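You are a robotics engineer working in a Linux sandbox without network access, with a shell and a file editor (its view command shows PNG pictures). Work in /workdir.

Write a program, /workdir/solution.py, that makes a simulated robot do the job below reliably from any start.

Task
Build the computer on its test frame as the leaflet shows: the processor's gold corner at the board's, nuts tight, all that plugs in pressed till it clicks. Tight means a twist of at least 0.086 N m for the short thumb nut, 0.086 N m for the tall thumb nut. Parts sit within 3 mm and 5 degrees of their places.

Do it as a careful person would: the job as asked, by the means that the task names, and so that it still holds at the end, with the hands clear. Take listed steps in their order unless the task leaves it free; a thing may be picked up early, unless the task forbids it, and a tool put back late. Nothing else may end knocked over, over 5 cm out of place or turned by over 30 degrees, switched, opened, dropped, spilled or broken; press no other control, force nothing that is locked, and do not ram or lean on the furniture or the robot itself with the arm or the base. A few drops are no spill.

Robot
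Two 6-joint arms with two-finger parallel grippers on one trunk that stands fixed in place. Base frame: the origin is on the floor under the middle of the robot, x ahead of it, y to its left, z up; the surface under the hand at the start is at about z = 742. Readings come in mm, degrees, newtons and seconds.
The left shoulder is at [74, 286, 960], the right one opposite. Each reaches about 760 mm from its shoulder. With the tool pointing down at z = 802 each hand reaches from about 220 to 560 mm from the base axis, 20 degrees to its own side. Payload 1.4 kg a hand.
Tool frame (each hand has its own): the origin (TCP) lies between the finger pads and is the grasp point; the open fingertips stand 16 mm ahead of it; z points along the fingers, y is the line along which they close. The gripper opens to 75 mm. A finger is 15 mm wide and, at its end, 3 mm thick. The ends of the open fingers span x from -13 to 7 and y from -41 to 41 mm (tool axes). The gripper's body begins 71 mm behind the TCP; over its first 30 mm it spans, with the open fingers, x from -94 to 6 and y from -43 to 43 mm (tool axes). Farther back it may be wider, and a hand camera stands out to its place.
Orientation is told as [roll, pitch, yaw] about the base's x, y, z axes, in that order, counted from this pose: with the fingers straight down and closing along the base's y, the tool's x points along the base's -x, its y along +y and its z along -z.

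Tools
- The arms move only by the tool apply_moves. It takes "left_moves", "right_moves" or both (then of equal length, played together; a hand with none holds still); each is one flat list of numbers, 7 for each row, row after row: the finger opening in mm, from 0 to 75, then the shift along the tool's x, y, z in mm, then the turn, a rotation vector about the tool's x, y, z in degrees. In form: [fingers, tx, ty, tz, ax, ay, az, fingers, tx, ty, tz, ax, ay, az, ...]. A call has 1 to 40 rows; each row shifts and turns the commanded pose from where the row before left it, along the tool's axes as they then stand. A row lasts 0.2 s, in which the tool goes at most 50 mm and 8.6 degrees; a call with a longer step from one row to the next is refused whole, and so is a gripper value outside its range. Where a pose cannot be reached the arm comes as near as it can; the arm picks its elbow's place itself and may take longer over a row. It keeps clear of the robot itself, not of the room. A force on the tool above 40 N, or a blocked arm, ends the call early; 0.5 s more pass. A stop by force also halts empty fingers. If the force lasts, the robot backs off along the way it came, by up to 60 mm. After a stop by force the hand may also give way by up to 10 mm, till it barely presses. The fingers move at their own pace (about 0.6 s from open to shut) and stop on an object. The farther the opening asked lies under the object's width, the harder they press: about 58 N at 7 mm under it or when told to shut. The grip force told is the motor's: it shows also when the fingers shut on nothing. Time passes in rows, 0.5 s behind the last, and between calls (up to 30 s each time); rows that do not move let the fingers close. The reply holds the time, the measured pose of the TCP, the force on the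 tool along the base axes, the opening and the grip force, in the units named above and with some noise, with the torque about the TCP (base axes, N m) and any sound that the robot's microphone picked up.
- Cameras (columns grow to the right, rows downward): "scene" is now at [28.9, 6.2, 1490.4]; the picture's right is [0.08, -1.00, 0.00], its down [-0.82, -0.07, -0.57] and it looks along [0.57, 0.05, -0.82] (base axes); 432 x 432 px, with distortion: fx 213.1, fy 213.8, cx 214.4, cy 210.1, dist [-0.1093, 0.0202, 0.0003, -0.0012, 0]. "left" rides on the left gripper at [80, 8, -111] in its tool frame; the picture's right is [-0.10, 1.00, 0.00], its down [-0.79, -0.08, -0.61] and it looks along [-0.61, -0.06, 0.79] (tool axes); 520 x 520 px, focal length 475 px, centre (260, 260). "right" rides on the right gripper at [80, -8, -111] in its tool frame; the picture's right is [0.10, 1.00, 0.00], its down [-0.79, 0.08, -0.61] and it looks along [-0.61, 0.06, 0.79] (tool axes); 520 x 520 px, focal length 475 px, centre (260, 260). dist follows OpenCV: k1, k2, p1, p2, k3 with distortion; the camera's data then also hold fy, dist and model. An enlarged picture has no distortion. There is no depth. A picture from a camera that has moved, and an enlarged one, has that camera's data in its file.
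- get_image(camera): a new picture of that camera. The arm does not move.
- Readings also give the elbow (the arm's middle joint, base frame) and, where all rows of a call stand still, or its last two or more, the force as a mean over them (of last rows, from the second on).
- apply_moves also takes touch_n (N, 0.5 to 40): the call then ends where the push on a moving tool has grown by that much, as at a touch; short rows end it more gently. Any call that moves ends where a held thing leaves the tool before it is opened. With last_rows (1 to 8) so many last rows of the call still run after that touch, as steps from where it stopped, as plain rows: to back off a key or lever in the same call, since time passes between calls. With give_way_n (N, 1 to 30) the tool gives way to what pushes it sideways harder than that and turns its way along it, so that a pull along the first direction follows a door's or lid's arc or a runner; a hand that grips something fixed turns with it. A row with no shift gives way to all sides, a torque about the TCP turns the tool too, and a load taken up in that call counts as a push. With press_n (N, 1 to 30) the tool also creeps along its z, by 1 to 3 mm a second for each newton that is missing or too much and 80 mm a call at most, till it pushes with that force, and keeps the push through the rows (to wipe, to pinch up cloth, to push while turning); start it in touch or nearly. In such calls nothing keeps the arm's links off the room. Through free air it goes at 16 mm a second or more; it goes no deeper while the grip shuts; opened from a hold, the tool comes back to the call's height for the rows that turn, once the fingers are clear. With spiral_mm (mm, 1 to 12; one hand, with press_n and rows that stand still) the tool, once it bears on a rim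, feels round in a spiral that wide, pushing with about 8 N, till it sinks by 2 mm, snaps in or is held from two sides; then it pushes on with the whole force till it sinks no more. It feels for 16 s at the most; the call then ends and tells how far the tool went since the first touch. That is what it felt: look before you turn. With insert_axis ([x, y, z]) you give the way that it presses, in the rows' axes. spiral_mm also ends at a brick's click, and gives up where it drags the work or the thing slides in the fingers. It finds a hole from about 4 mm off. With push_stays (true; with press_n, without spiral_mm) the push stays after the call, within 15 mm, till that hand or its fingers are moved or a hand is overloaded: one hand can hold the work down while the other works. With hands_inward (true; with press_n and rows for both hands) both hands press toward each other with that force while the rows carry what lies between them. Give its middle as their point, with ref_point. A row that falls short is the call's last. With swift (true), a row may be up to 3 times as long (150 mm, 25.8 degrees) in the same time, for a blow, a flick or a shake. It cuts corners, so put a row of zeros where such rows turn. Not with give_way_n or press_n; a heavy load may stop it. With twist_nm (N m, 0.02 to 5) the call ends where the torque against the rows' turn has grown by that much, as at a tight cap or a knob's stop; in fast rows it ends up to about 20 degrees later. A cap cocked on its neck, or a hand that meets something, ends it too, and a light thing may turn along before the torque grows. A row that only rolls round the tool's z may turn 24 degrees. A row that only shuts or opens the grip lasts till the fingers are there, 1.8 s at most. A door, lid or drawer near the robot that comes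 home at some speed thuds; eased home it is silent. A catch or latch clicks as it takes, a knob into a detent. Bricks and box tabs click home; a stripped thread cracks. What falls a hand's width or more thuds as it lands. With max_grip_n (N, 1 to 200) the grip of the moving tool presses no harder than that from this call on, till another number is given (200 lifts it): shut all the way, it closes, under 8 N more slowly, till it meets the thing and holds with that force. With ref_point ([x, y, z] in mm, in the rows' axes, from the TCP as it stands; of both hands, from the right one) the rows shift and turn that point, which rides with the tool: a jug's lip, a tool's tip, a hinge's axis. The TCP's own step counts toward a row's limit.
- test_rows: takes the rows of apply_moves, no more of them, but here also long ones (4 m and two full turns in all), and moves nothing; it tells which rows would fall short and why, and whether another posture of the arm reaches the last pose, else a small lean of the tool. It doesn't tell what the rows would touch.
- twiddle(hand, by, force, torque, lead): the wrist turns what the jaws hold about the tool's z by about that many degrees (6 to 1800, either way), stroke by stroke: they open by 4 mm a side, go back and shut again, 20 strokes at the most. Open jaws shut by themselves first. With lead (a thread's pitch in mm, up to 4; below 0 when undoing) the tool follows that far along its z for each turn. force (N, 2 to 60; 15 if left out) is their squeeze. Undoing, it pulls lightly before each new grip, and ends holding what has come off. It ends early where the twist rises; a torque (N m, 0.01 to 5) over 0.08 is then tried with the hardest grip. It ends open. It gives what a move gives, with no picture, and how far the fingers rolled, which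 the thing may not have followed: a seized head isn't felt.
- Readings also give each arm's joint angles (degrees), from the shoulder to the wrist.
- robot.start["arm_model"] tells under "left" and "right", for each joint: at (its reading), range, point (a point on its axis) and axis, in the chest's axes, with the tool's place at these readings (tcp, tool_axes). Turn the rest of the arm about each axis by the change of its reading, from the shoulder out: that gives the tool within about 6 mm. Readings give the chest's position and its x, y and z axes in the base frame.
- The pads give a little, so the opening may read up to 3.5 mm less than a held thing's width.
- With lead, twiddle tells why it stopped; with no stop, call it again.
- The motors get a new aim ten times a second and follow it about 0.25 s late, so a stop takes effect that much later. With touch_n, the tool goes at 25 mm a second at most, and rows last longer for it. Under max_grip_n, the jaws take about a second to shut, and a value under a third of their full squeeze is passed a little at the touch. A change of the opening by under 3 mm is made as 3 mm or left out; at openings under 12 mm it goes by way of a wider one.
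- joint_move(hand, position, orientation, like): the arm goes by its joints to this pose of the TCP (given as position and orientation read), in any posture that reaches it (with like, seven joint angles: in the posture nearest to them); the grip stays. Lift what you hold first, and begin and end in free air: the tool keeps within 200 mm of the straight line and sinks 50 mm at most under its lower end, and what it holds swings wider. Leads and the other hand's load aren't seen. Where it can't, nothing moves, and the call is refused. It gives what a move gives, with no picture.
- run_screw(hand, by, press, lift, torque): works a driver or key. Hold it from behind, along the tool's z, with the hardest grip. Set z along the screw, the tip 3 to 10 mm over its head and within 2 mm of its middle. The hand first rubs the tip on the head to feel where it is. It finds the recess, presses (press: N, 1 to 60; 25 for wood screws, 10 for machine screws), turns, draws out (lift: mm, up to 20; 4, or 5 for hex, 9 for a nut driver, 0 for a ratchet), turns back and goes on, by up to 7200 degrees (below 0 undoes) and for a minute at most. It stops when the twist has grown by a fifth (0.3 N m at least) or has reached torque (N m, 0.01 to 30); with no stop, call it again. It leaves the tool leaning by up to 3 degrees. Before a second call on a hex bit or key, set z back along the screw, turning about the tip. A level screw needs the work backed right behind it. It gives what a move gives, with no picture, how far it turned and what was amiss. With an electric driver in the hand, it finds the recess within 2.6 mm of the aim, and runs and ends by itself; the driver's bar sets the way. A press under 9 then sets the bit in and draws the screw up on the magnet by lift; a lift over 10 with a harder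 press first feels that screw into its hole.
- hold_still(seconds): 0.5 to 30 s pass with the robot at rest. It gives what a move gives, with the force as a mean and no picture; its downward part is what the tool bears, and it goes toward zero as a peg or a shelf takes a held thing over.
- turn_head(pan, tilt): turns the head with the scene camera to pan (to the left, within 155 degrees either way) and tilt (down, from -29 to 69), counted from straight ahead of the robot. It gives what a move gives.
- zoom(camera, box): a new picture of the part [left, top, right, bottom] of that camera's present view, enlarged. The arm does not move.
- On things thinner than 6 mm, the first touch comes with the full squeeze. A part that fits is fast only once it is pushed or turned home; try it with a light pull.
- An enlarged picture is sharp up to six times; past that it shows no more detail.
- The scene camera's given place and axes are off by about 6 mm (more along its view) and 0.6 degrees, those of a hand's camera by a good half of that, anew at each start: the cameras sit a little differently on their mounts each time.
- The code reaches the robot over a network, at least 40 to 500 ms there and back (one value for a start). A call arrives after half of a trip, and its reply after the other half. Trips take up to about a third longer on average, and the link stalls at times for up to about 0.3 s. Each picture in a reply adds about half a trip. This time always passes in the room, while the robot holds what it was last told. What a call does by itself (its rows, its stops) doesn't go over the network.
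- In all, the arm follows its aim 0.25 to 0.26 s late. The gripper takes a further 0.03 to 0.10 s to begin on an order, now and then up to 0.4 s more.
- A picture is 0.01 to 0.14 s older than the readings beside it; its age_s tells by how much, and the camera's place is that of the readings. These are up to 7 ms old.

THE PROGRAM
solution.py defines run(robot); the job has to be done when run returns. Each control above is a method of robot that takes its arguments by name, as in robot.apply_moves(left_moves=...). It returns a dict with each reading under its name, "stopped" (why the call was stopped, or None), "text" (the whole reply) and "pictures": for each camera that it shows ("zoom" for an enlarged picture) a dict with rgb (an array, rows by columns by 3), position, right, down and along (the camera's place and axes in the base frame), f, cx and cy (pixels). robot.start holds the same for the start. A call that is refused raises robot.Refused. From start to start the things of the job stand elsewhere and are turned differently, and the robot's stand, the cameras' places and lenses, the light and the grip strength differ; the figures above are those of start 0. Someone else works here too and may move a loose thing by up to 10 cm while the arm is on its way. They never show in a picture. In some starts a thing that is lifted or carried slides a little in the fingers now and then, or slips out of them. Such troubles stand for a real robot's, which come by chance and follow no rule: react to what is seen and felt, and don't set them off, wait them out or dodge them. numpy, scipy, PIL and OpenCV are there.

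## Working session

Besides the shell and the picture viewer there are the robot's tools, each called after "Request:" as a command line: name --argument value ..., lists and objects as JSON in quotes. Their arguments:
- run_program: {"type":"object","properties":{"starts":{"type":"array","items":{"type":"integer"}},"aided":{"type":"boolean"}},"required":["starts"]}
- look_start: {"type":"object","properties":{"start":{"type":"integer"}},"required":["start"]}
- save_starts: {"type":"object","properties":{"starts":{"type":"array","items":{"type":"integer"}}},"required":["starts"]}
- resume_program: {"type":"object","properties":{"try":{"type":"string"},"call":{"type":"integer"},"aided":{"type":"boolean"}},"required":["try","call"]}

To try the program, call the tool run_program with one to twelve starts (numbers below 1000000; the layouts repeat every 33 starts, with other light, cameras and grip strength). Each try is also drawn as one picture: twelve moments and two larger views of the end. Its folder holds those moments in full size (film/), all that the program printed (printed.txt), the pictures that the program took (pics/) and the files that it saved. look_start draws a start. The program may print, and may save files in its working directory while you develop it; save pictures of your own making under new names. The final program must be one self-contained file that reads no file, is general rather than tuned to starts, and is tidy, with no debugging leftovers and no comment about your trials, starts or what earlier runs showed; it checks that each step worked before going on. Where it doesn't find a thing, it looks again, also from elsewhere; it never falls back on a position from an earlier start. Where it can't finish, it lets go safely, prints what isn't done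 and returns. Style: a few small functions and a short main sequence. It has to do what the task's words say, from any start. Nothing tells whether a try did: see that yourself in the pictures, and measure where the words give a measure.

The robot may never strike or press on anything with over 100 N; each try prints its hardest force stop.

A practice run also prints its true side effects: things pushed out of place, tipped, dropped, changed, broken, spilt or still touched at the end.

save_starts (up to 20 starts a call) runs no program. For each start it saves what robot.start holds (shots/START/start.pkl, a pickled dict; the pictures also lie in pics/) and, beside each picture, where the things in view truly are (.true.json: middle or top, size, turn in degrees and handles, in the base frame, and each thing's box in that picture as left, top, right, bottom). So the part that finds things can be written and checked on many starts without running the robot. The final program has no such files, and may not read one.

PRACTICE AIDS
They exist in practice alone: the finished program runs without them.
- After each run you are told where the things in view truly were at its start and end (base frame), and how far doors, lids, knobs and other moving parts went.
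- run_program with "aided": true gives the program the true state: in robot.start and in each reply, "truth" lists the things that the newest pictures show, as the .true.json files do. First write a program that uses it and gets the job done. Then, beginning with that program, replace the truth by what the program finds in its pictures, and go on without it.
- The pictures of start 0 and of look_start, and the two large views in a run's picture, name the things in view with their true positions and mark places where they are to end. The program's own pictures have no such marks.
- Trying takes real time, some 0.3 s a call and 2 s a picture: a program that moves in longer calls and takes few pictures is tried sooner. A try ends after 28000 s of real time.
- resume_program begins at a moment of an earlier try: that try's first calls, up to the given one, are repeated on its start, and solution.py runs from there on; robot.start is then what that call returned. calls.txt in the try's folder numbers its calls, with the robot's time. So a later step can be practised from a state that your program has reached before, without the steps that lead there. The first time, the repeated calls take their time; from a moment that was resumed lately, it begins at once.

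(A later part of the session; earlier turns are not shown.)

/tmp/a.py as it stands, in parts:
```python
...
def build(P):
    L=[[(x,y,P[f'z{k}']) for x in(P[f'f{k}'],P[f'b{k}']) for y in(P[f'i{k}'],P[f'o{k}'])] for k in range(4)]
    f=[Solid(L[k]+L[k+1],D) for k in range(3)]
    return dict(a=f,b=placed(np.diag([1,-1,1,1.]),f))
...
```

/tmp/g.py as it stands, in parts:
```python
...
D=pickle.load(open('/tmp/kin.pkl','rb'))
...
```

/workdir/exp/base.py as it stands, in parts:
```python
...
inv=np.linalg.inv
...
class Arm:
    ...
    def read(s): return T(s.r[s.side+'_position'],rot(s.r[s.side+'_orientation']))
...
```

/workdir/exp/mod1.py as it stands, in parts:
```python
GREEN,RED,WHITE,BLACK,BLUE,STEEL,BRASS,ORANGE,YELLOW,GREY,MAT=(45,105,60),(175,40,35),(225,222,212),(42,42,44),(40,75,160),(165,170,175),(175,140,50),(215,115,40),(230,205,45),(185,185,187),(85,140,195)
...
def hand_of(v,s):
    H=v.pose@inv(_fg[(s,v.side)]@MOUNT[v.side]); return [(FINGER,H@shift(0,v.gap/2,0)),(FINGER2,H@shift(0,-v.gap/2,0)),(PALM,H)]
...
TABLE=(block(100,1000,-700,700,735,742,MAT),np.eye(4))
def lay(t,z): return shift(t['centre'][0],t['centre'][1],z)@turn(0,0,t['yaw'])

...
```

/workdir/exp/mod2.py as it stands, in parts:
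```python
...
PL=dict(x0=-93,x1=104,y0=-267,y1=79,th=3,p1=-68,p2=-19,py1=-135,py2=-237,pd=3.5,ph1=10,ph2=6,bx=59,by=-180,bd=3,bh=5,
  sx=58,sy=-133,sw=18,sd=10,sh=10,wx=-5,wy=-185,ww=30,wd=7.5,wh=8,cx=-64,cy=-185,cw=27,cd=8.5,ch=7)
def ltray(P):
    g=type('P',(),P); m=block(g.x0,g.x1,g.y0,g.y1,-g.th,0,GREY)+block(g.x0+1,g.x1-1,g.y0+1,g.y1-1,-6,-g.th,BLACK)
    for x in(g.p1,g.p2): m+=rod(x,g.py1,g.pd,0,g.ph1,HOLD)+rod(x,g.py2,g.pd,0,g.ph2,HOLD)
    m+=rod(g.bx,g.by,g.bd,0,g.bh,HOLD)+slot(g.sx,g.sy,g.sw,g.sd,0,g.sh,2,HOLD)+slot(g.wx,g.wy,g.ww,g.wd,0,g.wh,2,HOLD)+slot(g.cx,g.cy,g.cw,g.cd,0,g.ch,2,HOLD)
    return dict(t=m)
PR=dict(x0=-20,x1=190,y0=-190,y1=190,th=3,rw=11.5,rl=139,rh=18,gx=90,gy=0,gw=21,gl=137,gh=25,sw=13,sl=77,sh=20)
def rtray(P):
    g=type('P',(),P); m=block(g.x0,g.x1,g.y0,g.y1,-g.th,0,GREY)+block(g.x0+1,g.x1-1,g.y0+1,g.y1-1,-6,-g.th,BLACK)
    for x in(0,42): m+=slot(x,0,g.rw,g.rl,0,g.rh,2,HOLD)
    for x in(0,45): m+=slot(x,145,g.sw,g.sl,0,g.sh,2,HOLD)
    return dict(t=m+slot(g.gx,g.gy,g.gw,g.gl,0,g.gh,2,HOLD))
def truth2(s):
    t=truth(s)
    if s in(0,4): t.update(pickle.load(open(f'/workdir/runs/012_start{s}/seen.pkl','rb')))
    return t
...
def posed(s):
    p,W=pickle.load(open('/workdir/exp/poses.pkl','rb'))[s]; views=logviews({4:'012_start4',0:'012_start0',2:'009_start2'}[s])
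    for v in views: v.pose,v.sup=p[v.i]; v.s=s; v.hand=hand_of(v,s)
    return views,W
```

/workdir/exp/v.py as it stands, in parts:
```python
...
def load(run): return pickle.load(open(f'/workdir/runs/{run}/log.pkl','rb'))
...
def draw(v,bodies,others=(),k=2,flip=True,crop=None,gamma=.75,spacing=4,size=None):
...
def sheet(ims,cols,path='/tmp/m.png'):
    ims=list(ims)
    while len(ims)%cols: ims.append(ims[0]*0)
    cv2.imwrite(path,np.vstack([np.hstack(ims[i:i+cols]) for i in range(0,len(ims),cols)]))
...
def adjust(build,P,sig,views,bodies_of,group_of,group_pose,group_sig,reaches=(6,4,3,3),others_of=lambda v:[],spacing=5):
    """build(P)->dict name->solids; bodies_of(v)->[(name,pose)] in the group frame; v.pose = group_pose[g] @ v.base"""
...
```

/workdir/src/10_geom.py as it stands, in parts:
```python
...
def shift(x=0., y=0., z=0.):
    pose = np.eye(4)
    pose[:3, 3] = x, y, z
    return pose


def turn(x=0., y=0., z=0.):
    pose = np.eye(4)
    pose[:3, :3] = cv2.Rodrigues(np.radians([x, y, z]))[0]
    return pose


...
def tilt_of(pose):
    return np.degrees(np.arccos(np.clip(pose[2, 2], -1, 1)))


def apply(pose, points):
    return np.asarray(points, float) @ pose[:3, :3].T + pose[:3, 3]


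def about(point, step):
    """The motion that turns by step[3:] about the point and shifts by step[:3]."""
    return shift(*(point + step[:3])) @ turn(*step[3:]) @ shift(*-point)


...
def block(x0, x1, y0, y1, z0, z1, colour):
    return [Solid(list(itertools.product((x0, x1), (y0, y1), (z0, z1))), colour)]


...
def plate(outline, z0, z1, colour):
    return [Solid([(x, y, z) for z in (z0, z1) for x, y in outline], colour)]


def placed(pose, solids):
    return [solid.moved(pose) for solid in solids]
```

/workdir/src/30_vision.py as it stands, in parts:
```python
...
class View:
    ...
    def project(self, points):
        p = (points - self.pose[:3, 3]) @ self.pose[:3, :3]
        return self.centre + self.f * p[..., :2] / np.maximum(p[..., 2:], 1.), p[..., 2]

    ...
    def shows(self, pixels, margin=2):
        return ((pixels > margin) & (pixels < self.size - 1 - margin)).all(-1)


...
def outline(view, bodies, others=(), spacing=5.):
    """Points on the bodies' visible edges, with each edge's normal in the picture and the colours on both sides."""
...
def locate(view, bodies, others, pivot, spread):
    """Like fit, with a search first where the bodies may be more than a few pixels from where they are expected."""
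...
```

View /tmp/m.png

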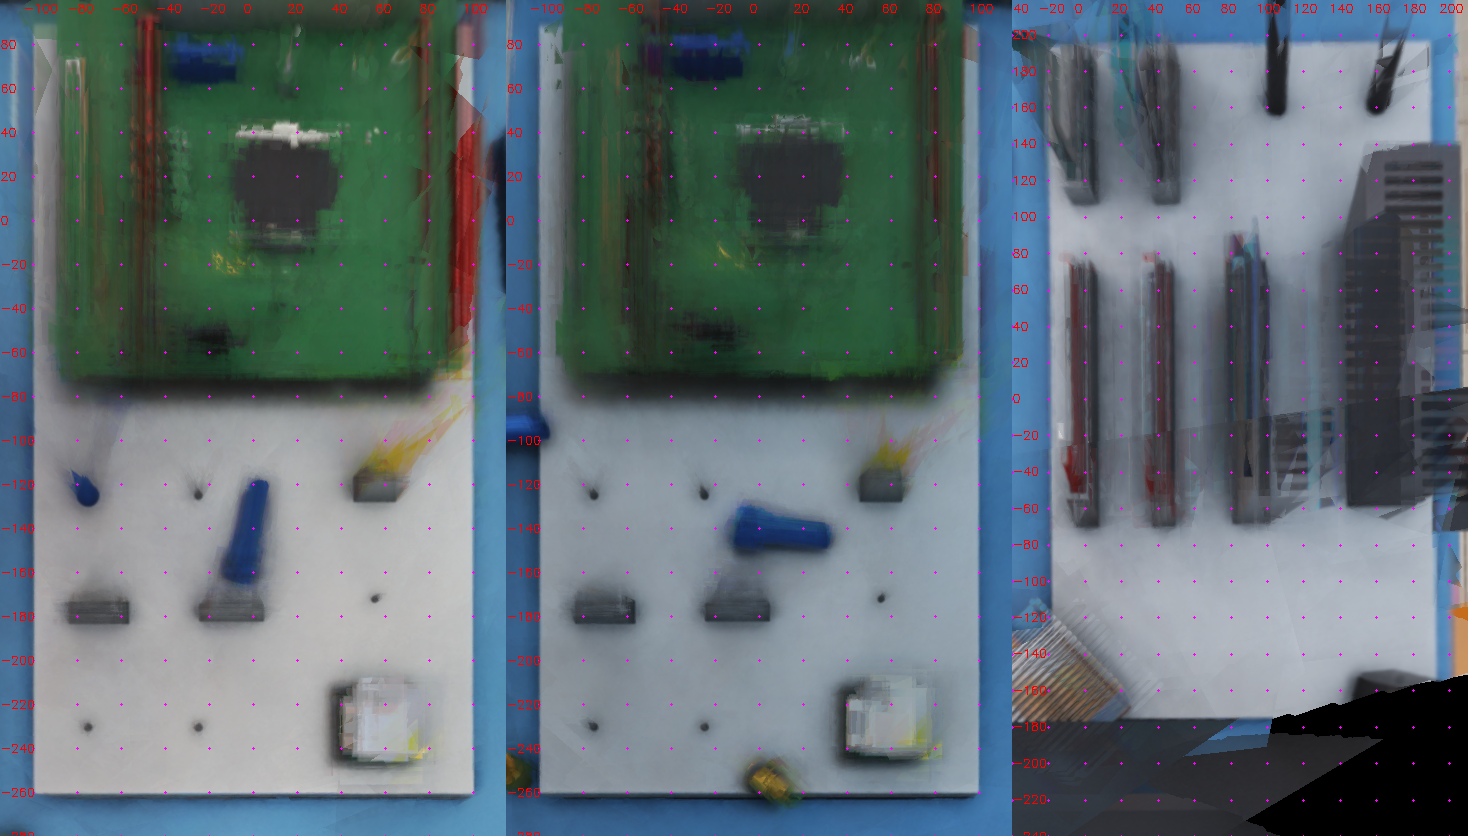

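```bash
cd /workdir && cat >> exp/mod2.py <<'E'
PL.update(x0=-100,x1=100,y0=-260,y1=80,p1=-75,p2=-25,py1=-125,py2=-230,bx=55,by=-172,sx=55,sy=-122,wx=-10,wy=-178,cx=-70,cy=-178,ph1=9,ph2=5)
PR.update(y0=-175,y1=195,rh=16,gh=20,sh=18)
DARK=(62,64,70); COPPER=(205,135,60)
def mk(f): return lambda P:dict(p=f(type('P',(),P)))
PARTS=dict(
 stick=(mk(lambda g:box(0,0,4.5,12,0,g.z0,STEEL)+box(0,0,g.w,g.l,g.z0,g.z1,YELLOW)),dict(z0=12,z1=50,w=8,l=18)),
 card=(mk(lambda g:box(0,0,g.w,g.l,0,g.z1,BLUE)+block(g.s0,g.s1,-g.sl/2,g.sl/2,g.z2,g.z3,GREY)),dict(w=1.6,l=22,z1=23,s0=-1.6,s1=1.6,sl=18,z2=9,z3=20)),
 cell=(mk(lambda g:placed(shift(z=g.d/2)@turn(y=90),rod(0,0,g.d,-g.w/2,g.w/2,(200,200,200),sides=20))),dict(d=20,w=3.2)),
 cpu=(mk(lambda g:box(0,0,g.w,g.w,0,g.z0,GREEN)+box(0,0,g.l,g.l,g.z0,g.z1,STEEL)+plate([(-g.a,-g.a),(-g.a,g.b),(g.b,-g.a)],g.z1,g.z1+.1,YELLOW)+box(g.qx,g.qy,g.q,g.q,g.z1,g.z1+.1,(115,115,118))),dict(w=37.5,l=36,z0=1.4,z1=4,a=17,b=-3,qx=7.5,qy=7.5,q=9)),
 short=(mk(lambda g:rod(0,0,g.s,0,g.z0,BRASS)+rod(0,0,g.h,g.z0,g.z1,BRASS)+rod(0,0,g.b,-.1,g.z1+.1,(60,50,20))),dict(s=10,h=16,z0=9,z1=20,b=4.4)),
 tall=(mk(lambda g:rod(0,0,g.s,0,g.z0,BLUE)+rod(0,0,g.h,g.z0,g.z1,BLUE)+rod(0,0,g.b,-.1,g.z1+.1,(20,25,45))),dict(s=10,h=16,z0=31,z1=42,b=4.4)),
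 cooler=(mk(lambda g:box(0,0,g.tw,g.tl,g.t0,g.t1,COPPER)+box(0,0,g.w,g.l,g.z0,g.z1,(130,130,135))+sum((rod(0,s*45,g.hd,g.t0,g.t1+.1,DARK)+rod(s*g.px,s*g.py,g.pd,g.z1,g.z2,GREY) for s in(-1,1)),[])),dict(tw=16,tl=106,t0=0,t1=2,w=58,l=58,z0=4,z1=28,hd=5,px=25,py=25,pd=3.5,z2=35)),
 fan=(mk(lambda g:box(0,0,g.w,g.w,0,g.h,BLACK)+rod(0,0,g.d,1,g.h+.05,(150,80,35),sides=20)+rod(0,0,g.k,1,g.h+.1,ORANGE)+sum((rod(a*g.p,b*g.p,g.pd,1,g.h+.1,(15,15,15)) for a in(-1,1) for b in(-1,1)),[])),dict(w=60,h=15,d=54,k=22,p=25,pd=5)),
 ram=(mk(lambda g:box(0,0,1.3,133,0,7,BRASS)+box(0,0,g.w,g.l,7,g.z1,RED)+box(0,0,g.bw,g.bl,g.z1,g.z2,WHITE)),dict(w=6,l=133,z1=34,bw=5.5,bl=120,z2=37)),
 gpu=(mk(lambda g:block(g.p0,g.p1,-g.l/2,g.l/2,8,g.z1,(45,60,120))+block(g.s0,g.p0,g.y0,g.y1,10,g.z2,DARK)+box(g.kx,g.ky,g.kw,g.kl,g.z2,g.z2+.1,(100,180,235))),dict(p0=5.9,p1=7.5,l=130,z1=69,s0=-7.5,y0=-61,y1=61,z2=66,kx=-.8,ky=0,kw=4,kl=100)),
 ssd=(mk(lambda g:box(0,0,g.w,g.l,0,g.h,BLACK)+box(0,0,g.w+.2,g.a,g.z1,g.z2,(65,130,135))+box(0,0,g.w+.2,g.a,g.z0,g.z1,GREY)),dict(w=7,l=70,h=100,a=58,z0=42,z1=55,z2=90)),
 aerial=(mk(lambda g:rod(0,0,g.d,0,g.z0,BLACK)+rod(0,0,g.d1,g.z0,g.z1,BLACK,g.d2)),dict(d=12,z0=20,d1=11.5,d2=7.5,z1=108)),
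 psu=(mk(lambda g:box(0,0,g.w,g.l,0,g.h,DARK)),dict(w=40,l=150,h=81)),
)
def PM(k): return PARTS[k][0](PARTS[k][1])['p']
LHOME=dict(stick=shift(55,-122)@turn(z=90),card=shift(-10,-178)@turn(z=90),cell=shift(-70,-178)@turn(z=90),cpu=shift(55,-230,8)@turn(z=90))
RHOME=[('ram',shift(0,0)),('ram',shift(42,0)),('gpu',shift(90,0)),('ssd',shift(0,145)),('ssd',shift(45,145)),('aerial',shift(105,160)),('aerial',shift(160,160))]
E
cat > /tmp/h.py <<'E'
exec(open('/workdir/exp/v.py').read()); exec(open('/workdir/exp/mod1.py').read()); exec(open('/workdir/exp/mod2.py').read())
k=sys.argv[1]; views=[]; PMS={n:PM(n) for n in PARTS}
for s in(4,0,2):
    vs,W=posed(s); I=inv(W[k]); tr=truth2(s)
    rest=[(PMS[n],p) for n,p in (LHOME.items() if k=='ltray' else RHOME+[('psu',I@lay(tr['power supply'][0],748))])]+[(TABLE[0],I),(FRAME,I@W['frame'])]
    for v in vs:
        if (v.side=='left')==(k=='ltray') and not(s==2 and k=='ltray' and v.i>72) and not(s==2 and v.i>213):
            v.base=I@v.pose; v.rest=rest+[(a,I@b) for a,b in v.hand]; v.key=(s,v.key[1]); v.pose=v.base
            if len(outline(v,[((ltray(PL) if k=='ltray' else rtray(PR))['t'],np.eye(4))],v.rest)[0])>40: views.append(v)
gp={v.key:np.eye(4) for v in views}
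if k=='ltray':
    P,tot=adjust(lambda P:dict(ltray(P),b=placed(shift(P['ox'],P['oy'],P['oz']),BOARD)),dict(PL,ox=0,oy=0,oz=15.7),lambda n:0 if n in('p1','py2') else 2,views,lambda v:[('t',np.eye(4)),('b',np.eye(4))],lambda v:v.key,gp,[2,2,2,.4,.4,.4],reaches=(14,10,7,5,4,3),others_of=lambda v:v.rest,spacing=7)
else: P,tot=adjust(rtray,PR,lambda n:3,views,lambda v:[('t',np.eye(4))],lambda v:v.key,gp,[2,2,2,.4,.4,.4],reaches=(16,12,10,7,5,4,3),others_of=lambda v:v.rest,spacing=7)
pickle.dump((P,{(v.s,v.i):v.pose for v in views}),open(f'/workdir/exp/{k}.pkl','wb'))
E
(python3 /tmp/h.py ltray > /tmp/o0 2>&1 & python3 /tmp/h.py rtray > /tmp/o1 2>&1; wait); cat /tmp/o0 /tmp/o1 | sed 's/([0-9.]*)//g'
```

```text
support 0.564 support 0.574 support 0.576 support 0.578 support 0.578 support 0.579 
x0=-99.87 x1=100.17 y0=-260.09 y1=80.21 th=2.83 p2=-24.84 py1=-124.73 pd=3.60 ph1=10.58 ph2=4.68 bx=55.23 by=-171.80 bd=3.04 bh=4.58 sx=55.24 sy=-121.71 sw=19.10 sd=11.53 sh=11.10 wx=-9.86 wy=-177.80 ww=29.14 wd=8.03 wh=10.60 cx=-70.01 cy=-177.84 cw=27.10 cd=10.21 ch=7.12 ox=0.15 oy=0.23 oz=16.17
support 0.392 support 0.470 support 0.489 support 0.498 support 0.501 support 0.504 support 0.505 
x0=-20.00 x1=190.07 y0=-174.92 y1=194.82 th=3.17 rw=12.81 rl=139.82 rh=17.93 gx=89.98 gy=0.13 gw=21.46 gl=136.93 gh=23.98 sw=13.89 sl=76.91 sh=20.09
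```

```bash
cd /workdir && cat > /tmp/i.py <<'E'
exec(open('/workdir/exp/v.py').read()); exec(open('/workdir/exp/mod1.py').read()); exec(open('/workdir/exp/mod2.py').read())
PL.update(sw=19,sd=11.5,sh=11,ww=29,wd=8,wh=10.6,cw=27,cd=10.2); PR.update(rw=12.8,rl=139.8,rh=18,gw=21.5,gl=137,gh=24,sw=13.9,sl=77,sh=20)
PMS={n:PM(n) for n in PARTS}; TP={k:pickle.load(open(f'/workdir/exp/{k}.pkl','rb'))[1] for k in('ltray','rtray')}; D={}
NAMES=dict(short='short thumb nut',tall='tall thumb nut',cooler='finned cooler',fan='cooler fan',psu='power supply')
for s in(4,0,2):
    vs,W=posed(s); tr=truth2(s)
    for v in vs:
        for k in TP:
            if (s,v.i) in TP[k]: v.pose=W[k]@TP[k][s,v.i]
        v.hand=hand_of(v,s); v.world=v.pose
    inst=[(n,W['ltray']@p) for n,p in LHOME.items()]+[(n,W['rtray']@p) for n,p in RHOME]+[(n,lay(t,t['foot_top_z'][0])) for n in('cooler','fan','psu') for t in tr.get(NAMES[n],[])]
    for n,h in(('short',20),('tall',42)):
        for t in tr.get(NAMES[n],[]): inst.append((n,shift(*t['centre'])@shift(z=-h/2)))
    D[s]=(vs,inst,[(ltray(PL)['t'],W['ltray']),(rtray(PR)['t'],W['rtray']),(BOARD,W['board']),(FRAME,W['frame']),TABLE])
ims=[]
for name in sys.argv[1:]:
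    views=[]; hh=max(x.points[:,2].max() for x in PMS[name]); shown=0
    for s,(vs,inst,fixed) in D.items():
        for j,(n,pose) in enumerate(inst):
            if n!=name: continue
            rest=fixed+[(PMS[a],b) for i,(a,b) in enumerate(inst) if i!=j and a not in('short','tall')]; c=apply(pose,[0,0,hh/2]); mine=[]
            for v in vs:
                v.pose=v.world; u,d=v.project(c)
                if d<330 and v.shows(u,30) and not(s==2 and (72<v.i<118 or v.i>213 and name!='cooler')) and (v.zoomed or hh>30 and name!='tall') and len(outline(v,[(PMS[n],pose)],rest+v.hand)[0])>40: mine.append(v)
            if len(mine)<2: continue
            hyp=[pose]
            if name in('short','tall'): hyp=[shift(*c)@r@shift(z=-hh/2) for r in[np.eye(4),turn(180)]+[turn(z=a)@turn(y=90) for a in range(0,360,20)]]
            if name=='cooler': hyp=[pose@shift(z=z) for z in (0,3)]
            sc=[]
            for h in hyp:
                for v in mine: v.base=v.world
                r=[locate(v,[(PMS[n],h)],rest+v.hand,c,np.diag([2,2,2,6,6,6.])**2) for v in mine[:4]]; sc.append((np.mean([a[2].mean() if len(a[2]) else 0 for a in r]),about(c,np.median([a[0] for a in r],0))@h))
            best,pose=max(sc,key=lambda a:a[0]); print(name,s,len(mine),'%.2f'%best,'tilt %.0f'%tilt_of(pose),end=' | ')
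            if best<.3: continue
            for v in mine:
                import copy; u=copy.copy(v); t=locate(v,[(PMS[n],pose)],rest+v.hand,c,np.diag([1.2,1.2,1.2,1.5,1.5,1.5])**2)[0]; I=inv(about(c,t)@pose)
                u.base=I@v.world; u.rest=[(a,I@b) for a,b in rest+v.hand]; u.key=(s,j,v.i); views.append(u)
    gp={v.key:np.eye(4) for v in views}; build,P=PARTS[name]; fixed=dict(cooler=('t0',),cell=('d',),card=(),stick=('z1',),cpu=('z1',),ram=('z2',),gpu=('z1','p1'),ssd=('h',),aerial=(),psu=('h',)).get(name,())
    P,_=adjust(build,P,lambda n:0 if n in fixed else 1.5,views,lambda v:[('p',np.eye(4))],lambda v:v.key,gp,[1,1,1,.2,.2,.2],reaches=(14,10,7,5,4,3),others_of=lambda v:v.rest,spacing=5)
    M=build(P)['p']; z=[v for v in views if v.zoomed]
    for v in (z[1],z[len(z)*2//3]):
        pp=v.project(np.concatenate([x.points for x in M]))[0]; ims.append(draw(v,[(M,np.eye(4))],v.rest,size=384,spacing=8,crop=((pp.max(0)+pp.min(0))/2,int(min(520,np.ptp(pp,axis=0).max()+40)))))
sheet(ims,4,'/tmp/m%s.png'%sys.argv[1])
E
(python3 /tmp/i.py stick card cell cpu short tall > /tmp/o0 2>&1 & python3 /tmp/i.py cooler fan ram gpu ssd aerial > /tmp/o1 2>&1; wait); cat /tmp/o0 /tmp/o1 | sed 's/([0-9.]*)//g; s/support [0-9.]* support [0-9.]* support [0-9.]* support [0-9.]* support [0-9.]*//'
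```

```text
stick 4 25 0.45 tilt 1 | stick 0 21 0.53 tilt 0 | stick 2 6 0.47 tilt 2 |  support 0.423 
z0=13.76 w=8.03 l=17.21
card 4 8 0.54 tilt 1 | card 0 6 0.55 tilt 1 |  support 0.557 
w=1.69 l=22.02 z1=22.98 s0=-1.68 s1=1.79 sl=17.95 z2=9.08 z3=19.19
cell 4 6 0.48 tilt 0 | cell 0 6 0.55 tilt 2 |  support 0.509 
w=3.25
cpu 4 3 0.46 tilt 1 | cpu 0 3 0.45 tilt 1 |  support 0.516 
w=37.58 l=35.97 z0=1.02 a=17.01 b=-2.80 qx=7.20 qy=6.93 q=10.22
short 4 5 0.53 tilt 90 | short 4 3 0.58 tilt 90 | short 0 4 0.63 tilt 180 | short 0 3 0.56 tilt 90 |  support 0.570 
s=10.06 h=15.94 z0=8.98 z1=20.04 b=4.74
tall 4 7 0.69 tilt 0 | tall 4 7 0.50 tilt 85 | tall 0 5 0.42 tilt 95 | tall 0 5 0.58 tilt 85 | tall 2 3 0.56 tilt 85 |  support 0.528 
s=9.85 h=15.90 z0=31.02 z1=42.07 b=4.63
cooler 4 10 0.49 tilt 0 | cooler 0 8 0.51 tilt 0 | cooler 2 13 0.36 tilt 1 |  support 0.444 
tw=15.79 tl=105.69 t1=2.21 w=57.99 l=58.06 z0=2.98 z1=27.74 hd=5.53 px=25.37 py=24.82 pd=2.31 z2=34.44
fan 0 5 0.36 tilt 0 |  support 0.417 
w=59.94 h=15.04 d=54.34 k=25.21 p=25.24 pd=5.17
ram 4 10 0.74 tilt 1 | ram 4 15 0.68 tilt 3 | ram 0 11 0.56 tilt 2 | ram 0 12 0.52 tilt 2 | ram 2 20 0.64 tilt 2 | ram 2 24 0.63 tilt 2 |  support 0.638 
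w=5.90 l=132.22 z1=33.94 bw=5.85 bl=119.98
gpu 4 12 0.54 tilt 0 | gpu 0 13 0.46 tilt 3 | gpu 2 23 0.44 tilt 5 |  support 0.603 
p0=5.71 l=130.46 s0=-6.97 y0=-60.46 y1=60.21 z2=66.60 kx=-0.75 ky=-0.41 kw=4.25 kl=99.00
ssd 4 2 0.75 tilt 4 | ssd 2 11 0.51 tilt 0 | ssd 2 11 0.56 tilt 3 |  support 0.524 
w=6.52 l=69.78 a=57.12 z0=41.20 z1=55.28 z2=92.09
aerial 2 7 0.79 tilt 1 | aerial 2 6 0.72 tilt 1 |  support 0.705 
d=11.49 z0=20.87 d1=12.16 d2=7.63 z1=108.12
```

View /tmp/mstick.png

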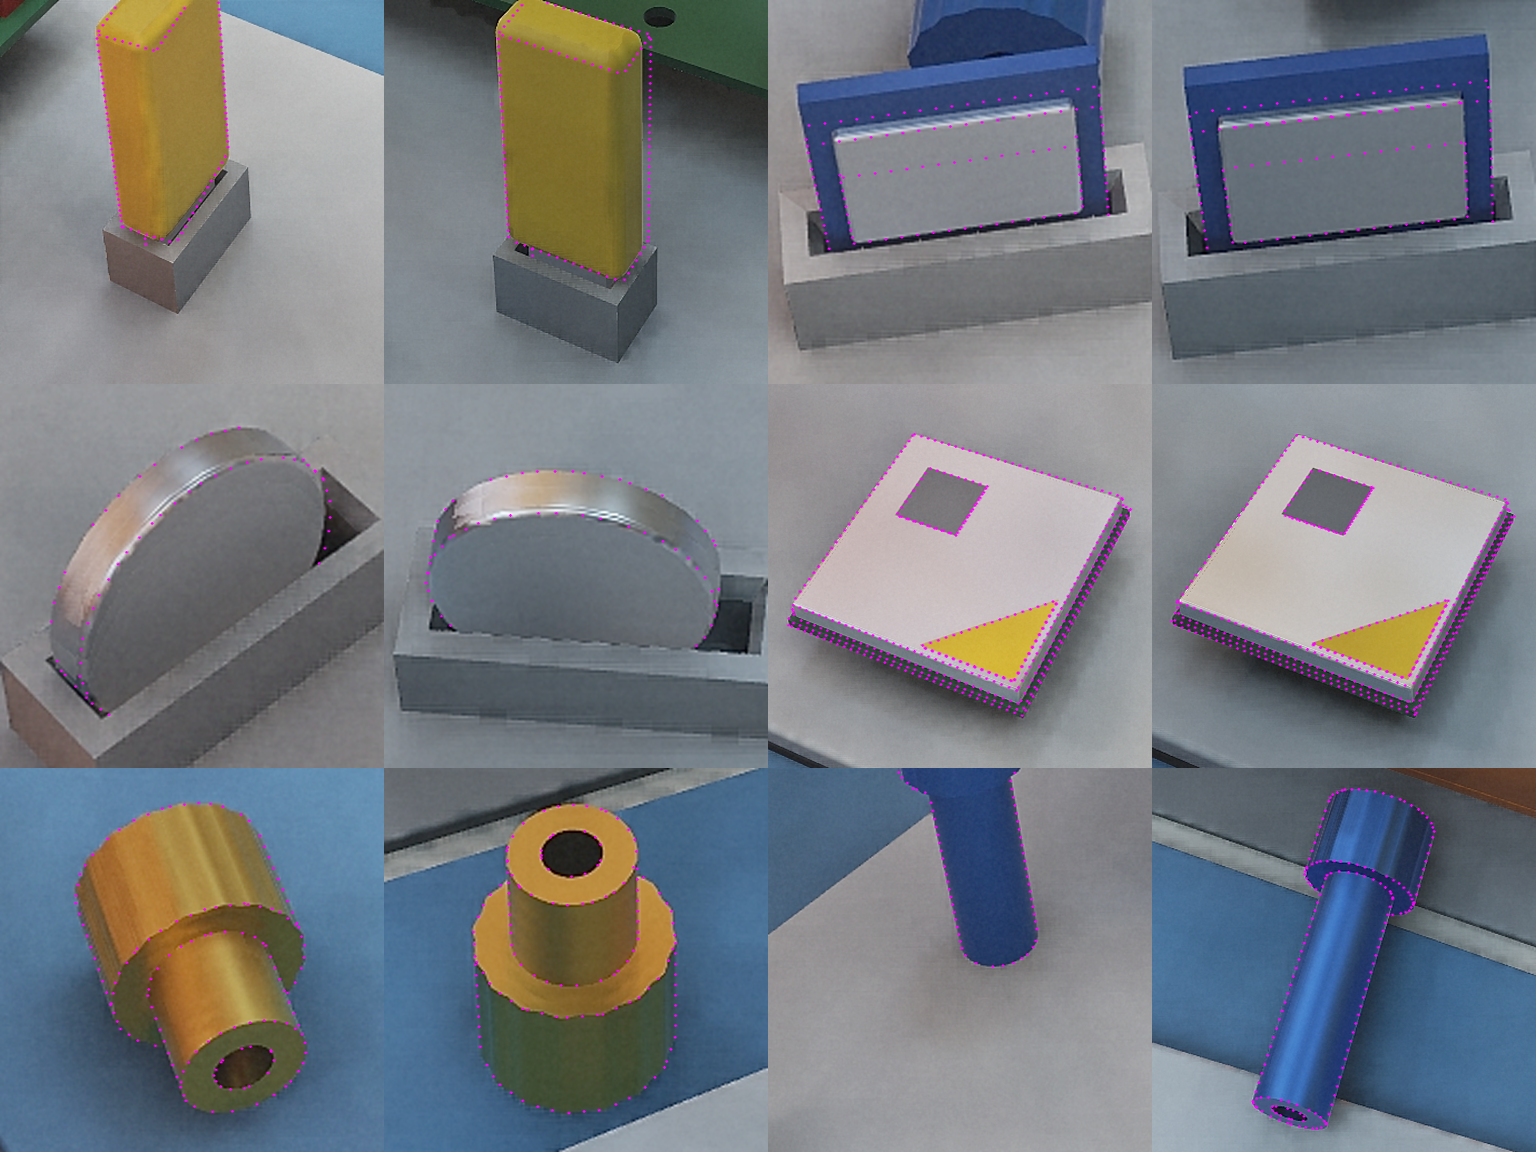

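View /tmp/mcooler.png

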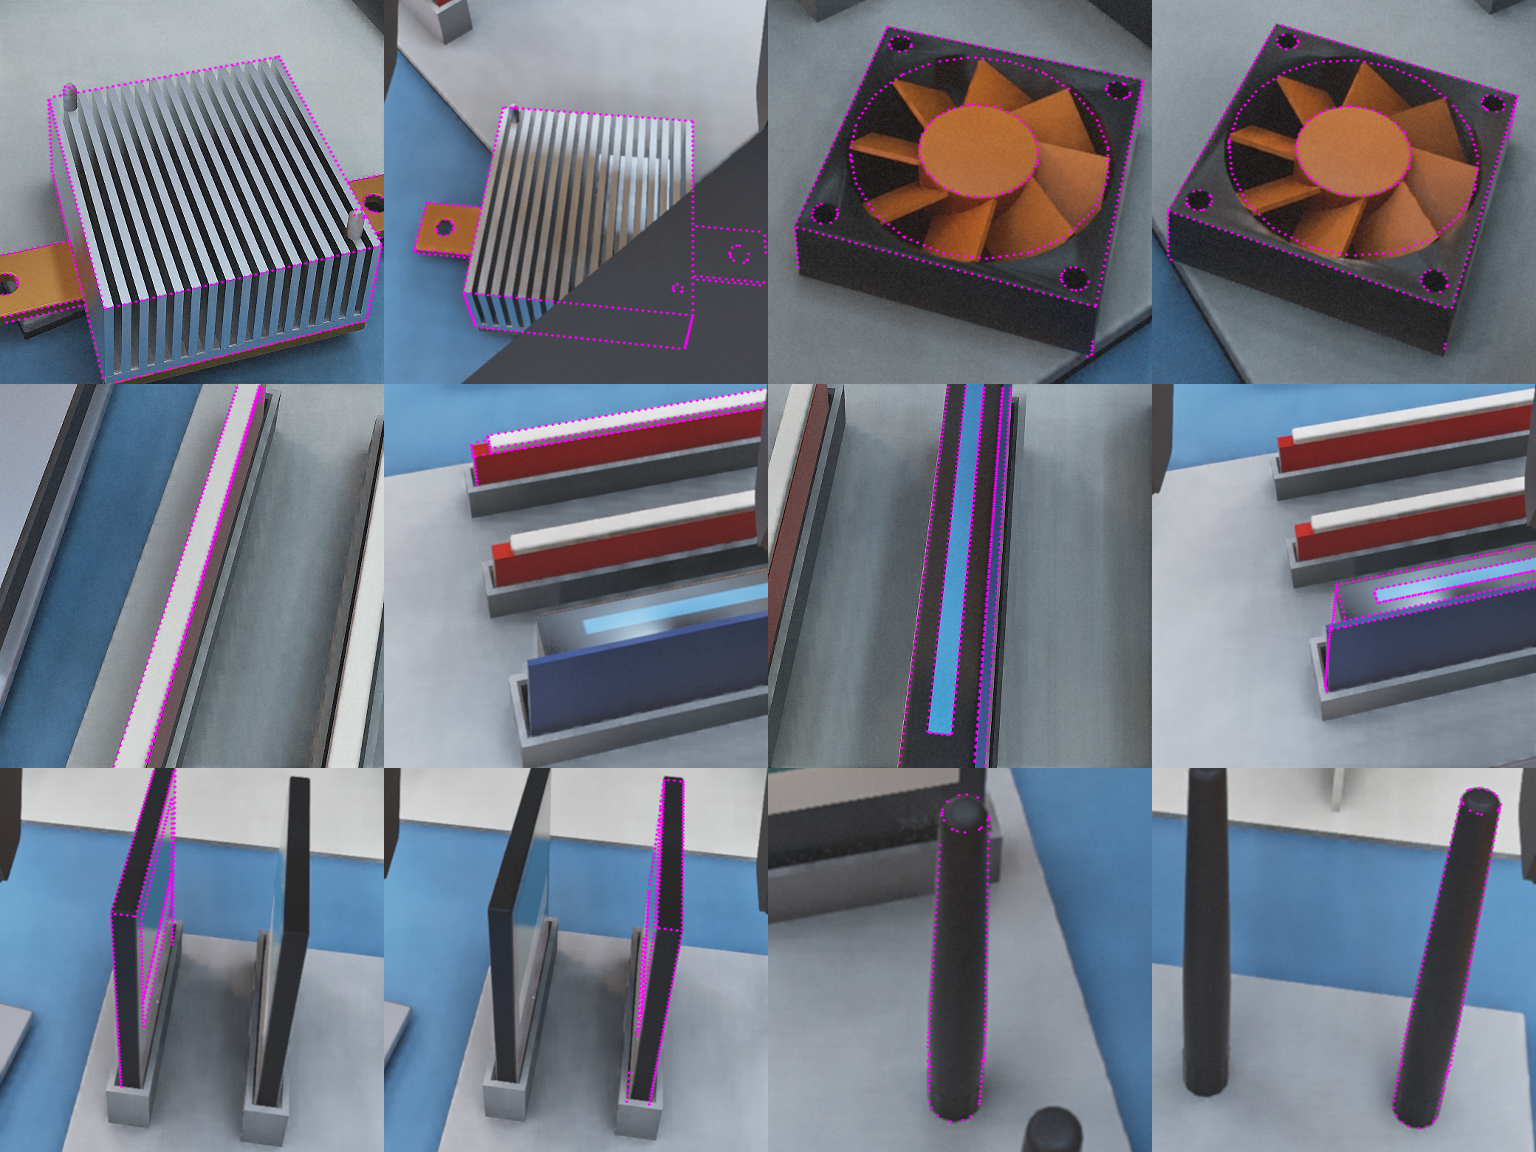

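```bash
cd /workdir && sed -i 's/dict(w=1.6,l=22,z1=23,s0=-1.6,s1=1.6,sl=18,z2=9,z3=20)/dict(w=1.6,l=22,z1=28,s0=-1.7,s1=1.7,sl=18,z2=11,z3=24)/' exp/mod2.py && python3 /tmp/i.py card | sed 's/([0-9.]*)//g'; grep -h -A3 -o '"name": "\(wireless card\|boot stick\|clock cell\|beeper\)"[^}]*' shots/*/pics/*.true.json | sed 's/"box.*//' | sort | uniq | awk 'NR%3==0' | head -12
```

```text
card 4 8 0.59 tilt 2 | card 0 6 0.58 tilt 1 | support 0.643 support 0.669 support 0.674 support 0.676 support 0.677 support 0.678 
w=1.70 l=22.06 z1=28.05 s0=-1.57 s1=1.69 sl=17.99 z2=10.73 z3=23.81
"name": "boot stick", "centre": [388.0, 197.0, 773.0], "size": [18.0, 8.0, 50.0], "yaw": -90.0, "tilt": 0, "foot_top_z": [748.0, 798.0]
```

```bash
cd /workdir; ls; ls src exp runs; wc -l src/* exp/*.py
```

```text
exp
mont.py
pics
runs
shots
solution.py
src
start0
exp:
base.py
e1.py
e2.py
e3.py
e4.py
e5.py
fing.pkl
ltray.pkl
mod1.py
mod2.py
poses.pkl
rtray.pkl
u.py
v.py

runs:
002_start1
003_start0
004_start0
005_start0
006_start0
006_start1
006_start10
006_start11
006_start2
006_start3
006_start4
006_start5
006_start6
006_start7
006_start8
006_start9
007_start0
008_start0
009_start2
010_start4
011_start4
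012_start0
012_start4

src:
10_geom.py
20_models.py
30_vision.py
40_kin.py
50_world.py
   97 src/10_geom.py
   40 src/20_models.py
  201 src/30_vision.py
   44 src/40_kin.py
  150 src/50_world.py
   67 exp/base.py
   14 exp/e1.py
   37 exp/e2.py
   31 exp/e3.py
   16 exp/e4.py
   34 exp/e5.py
   52 exp/mod1.py
   62 exp/mod2.py
   23 exp/u.py
   92 exp/v.py
  960 total
```

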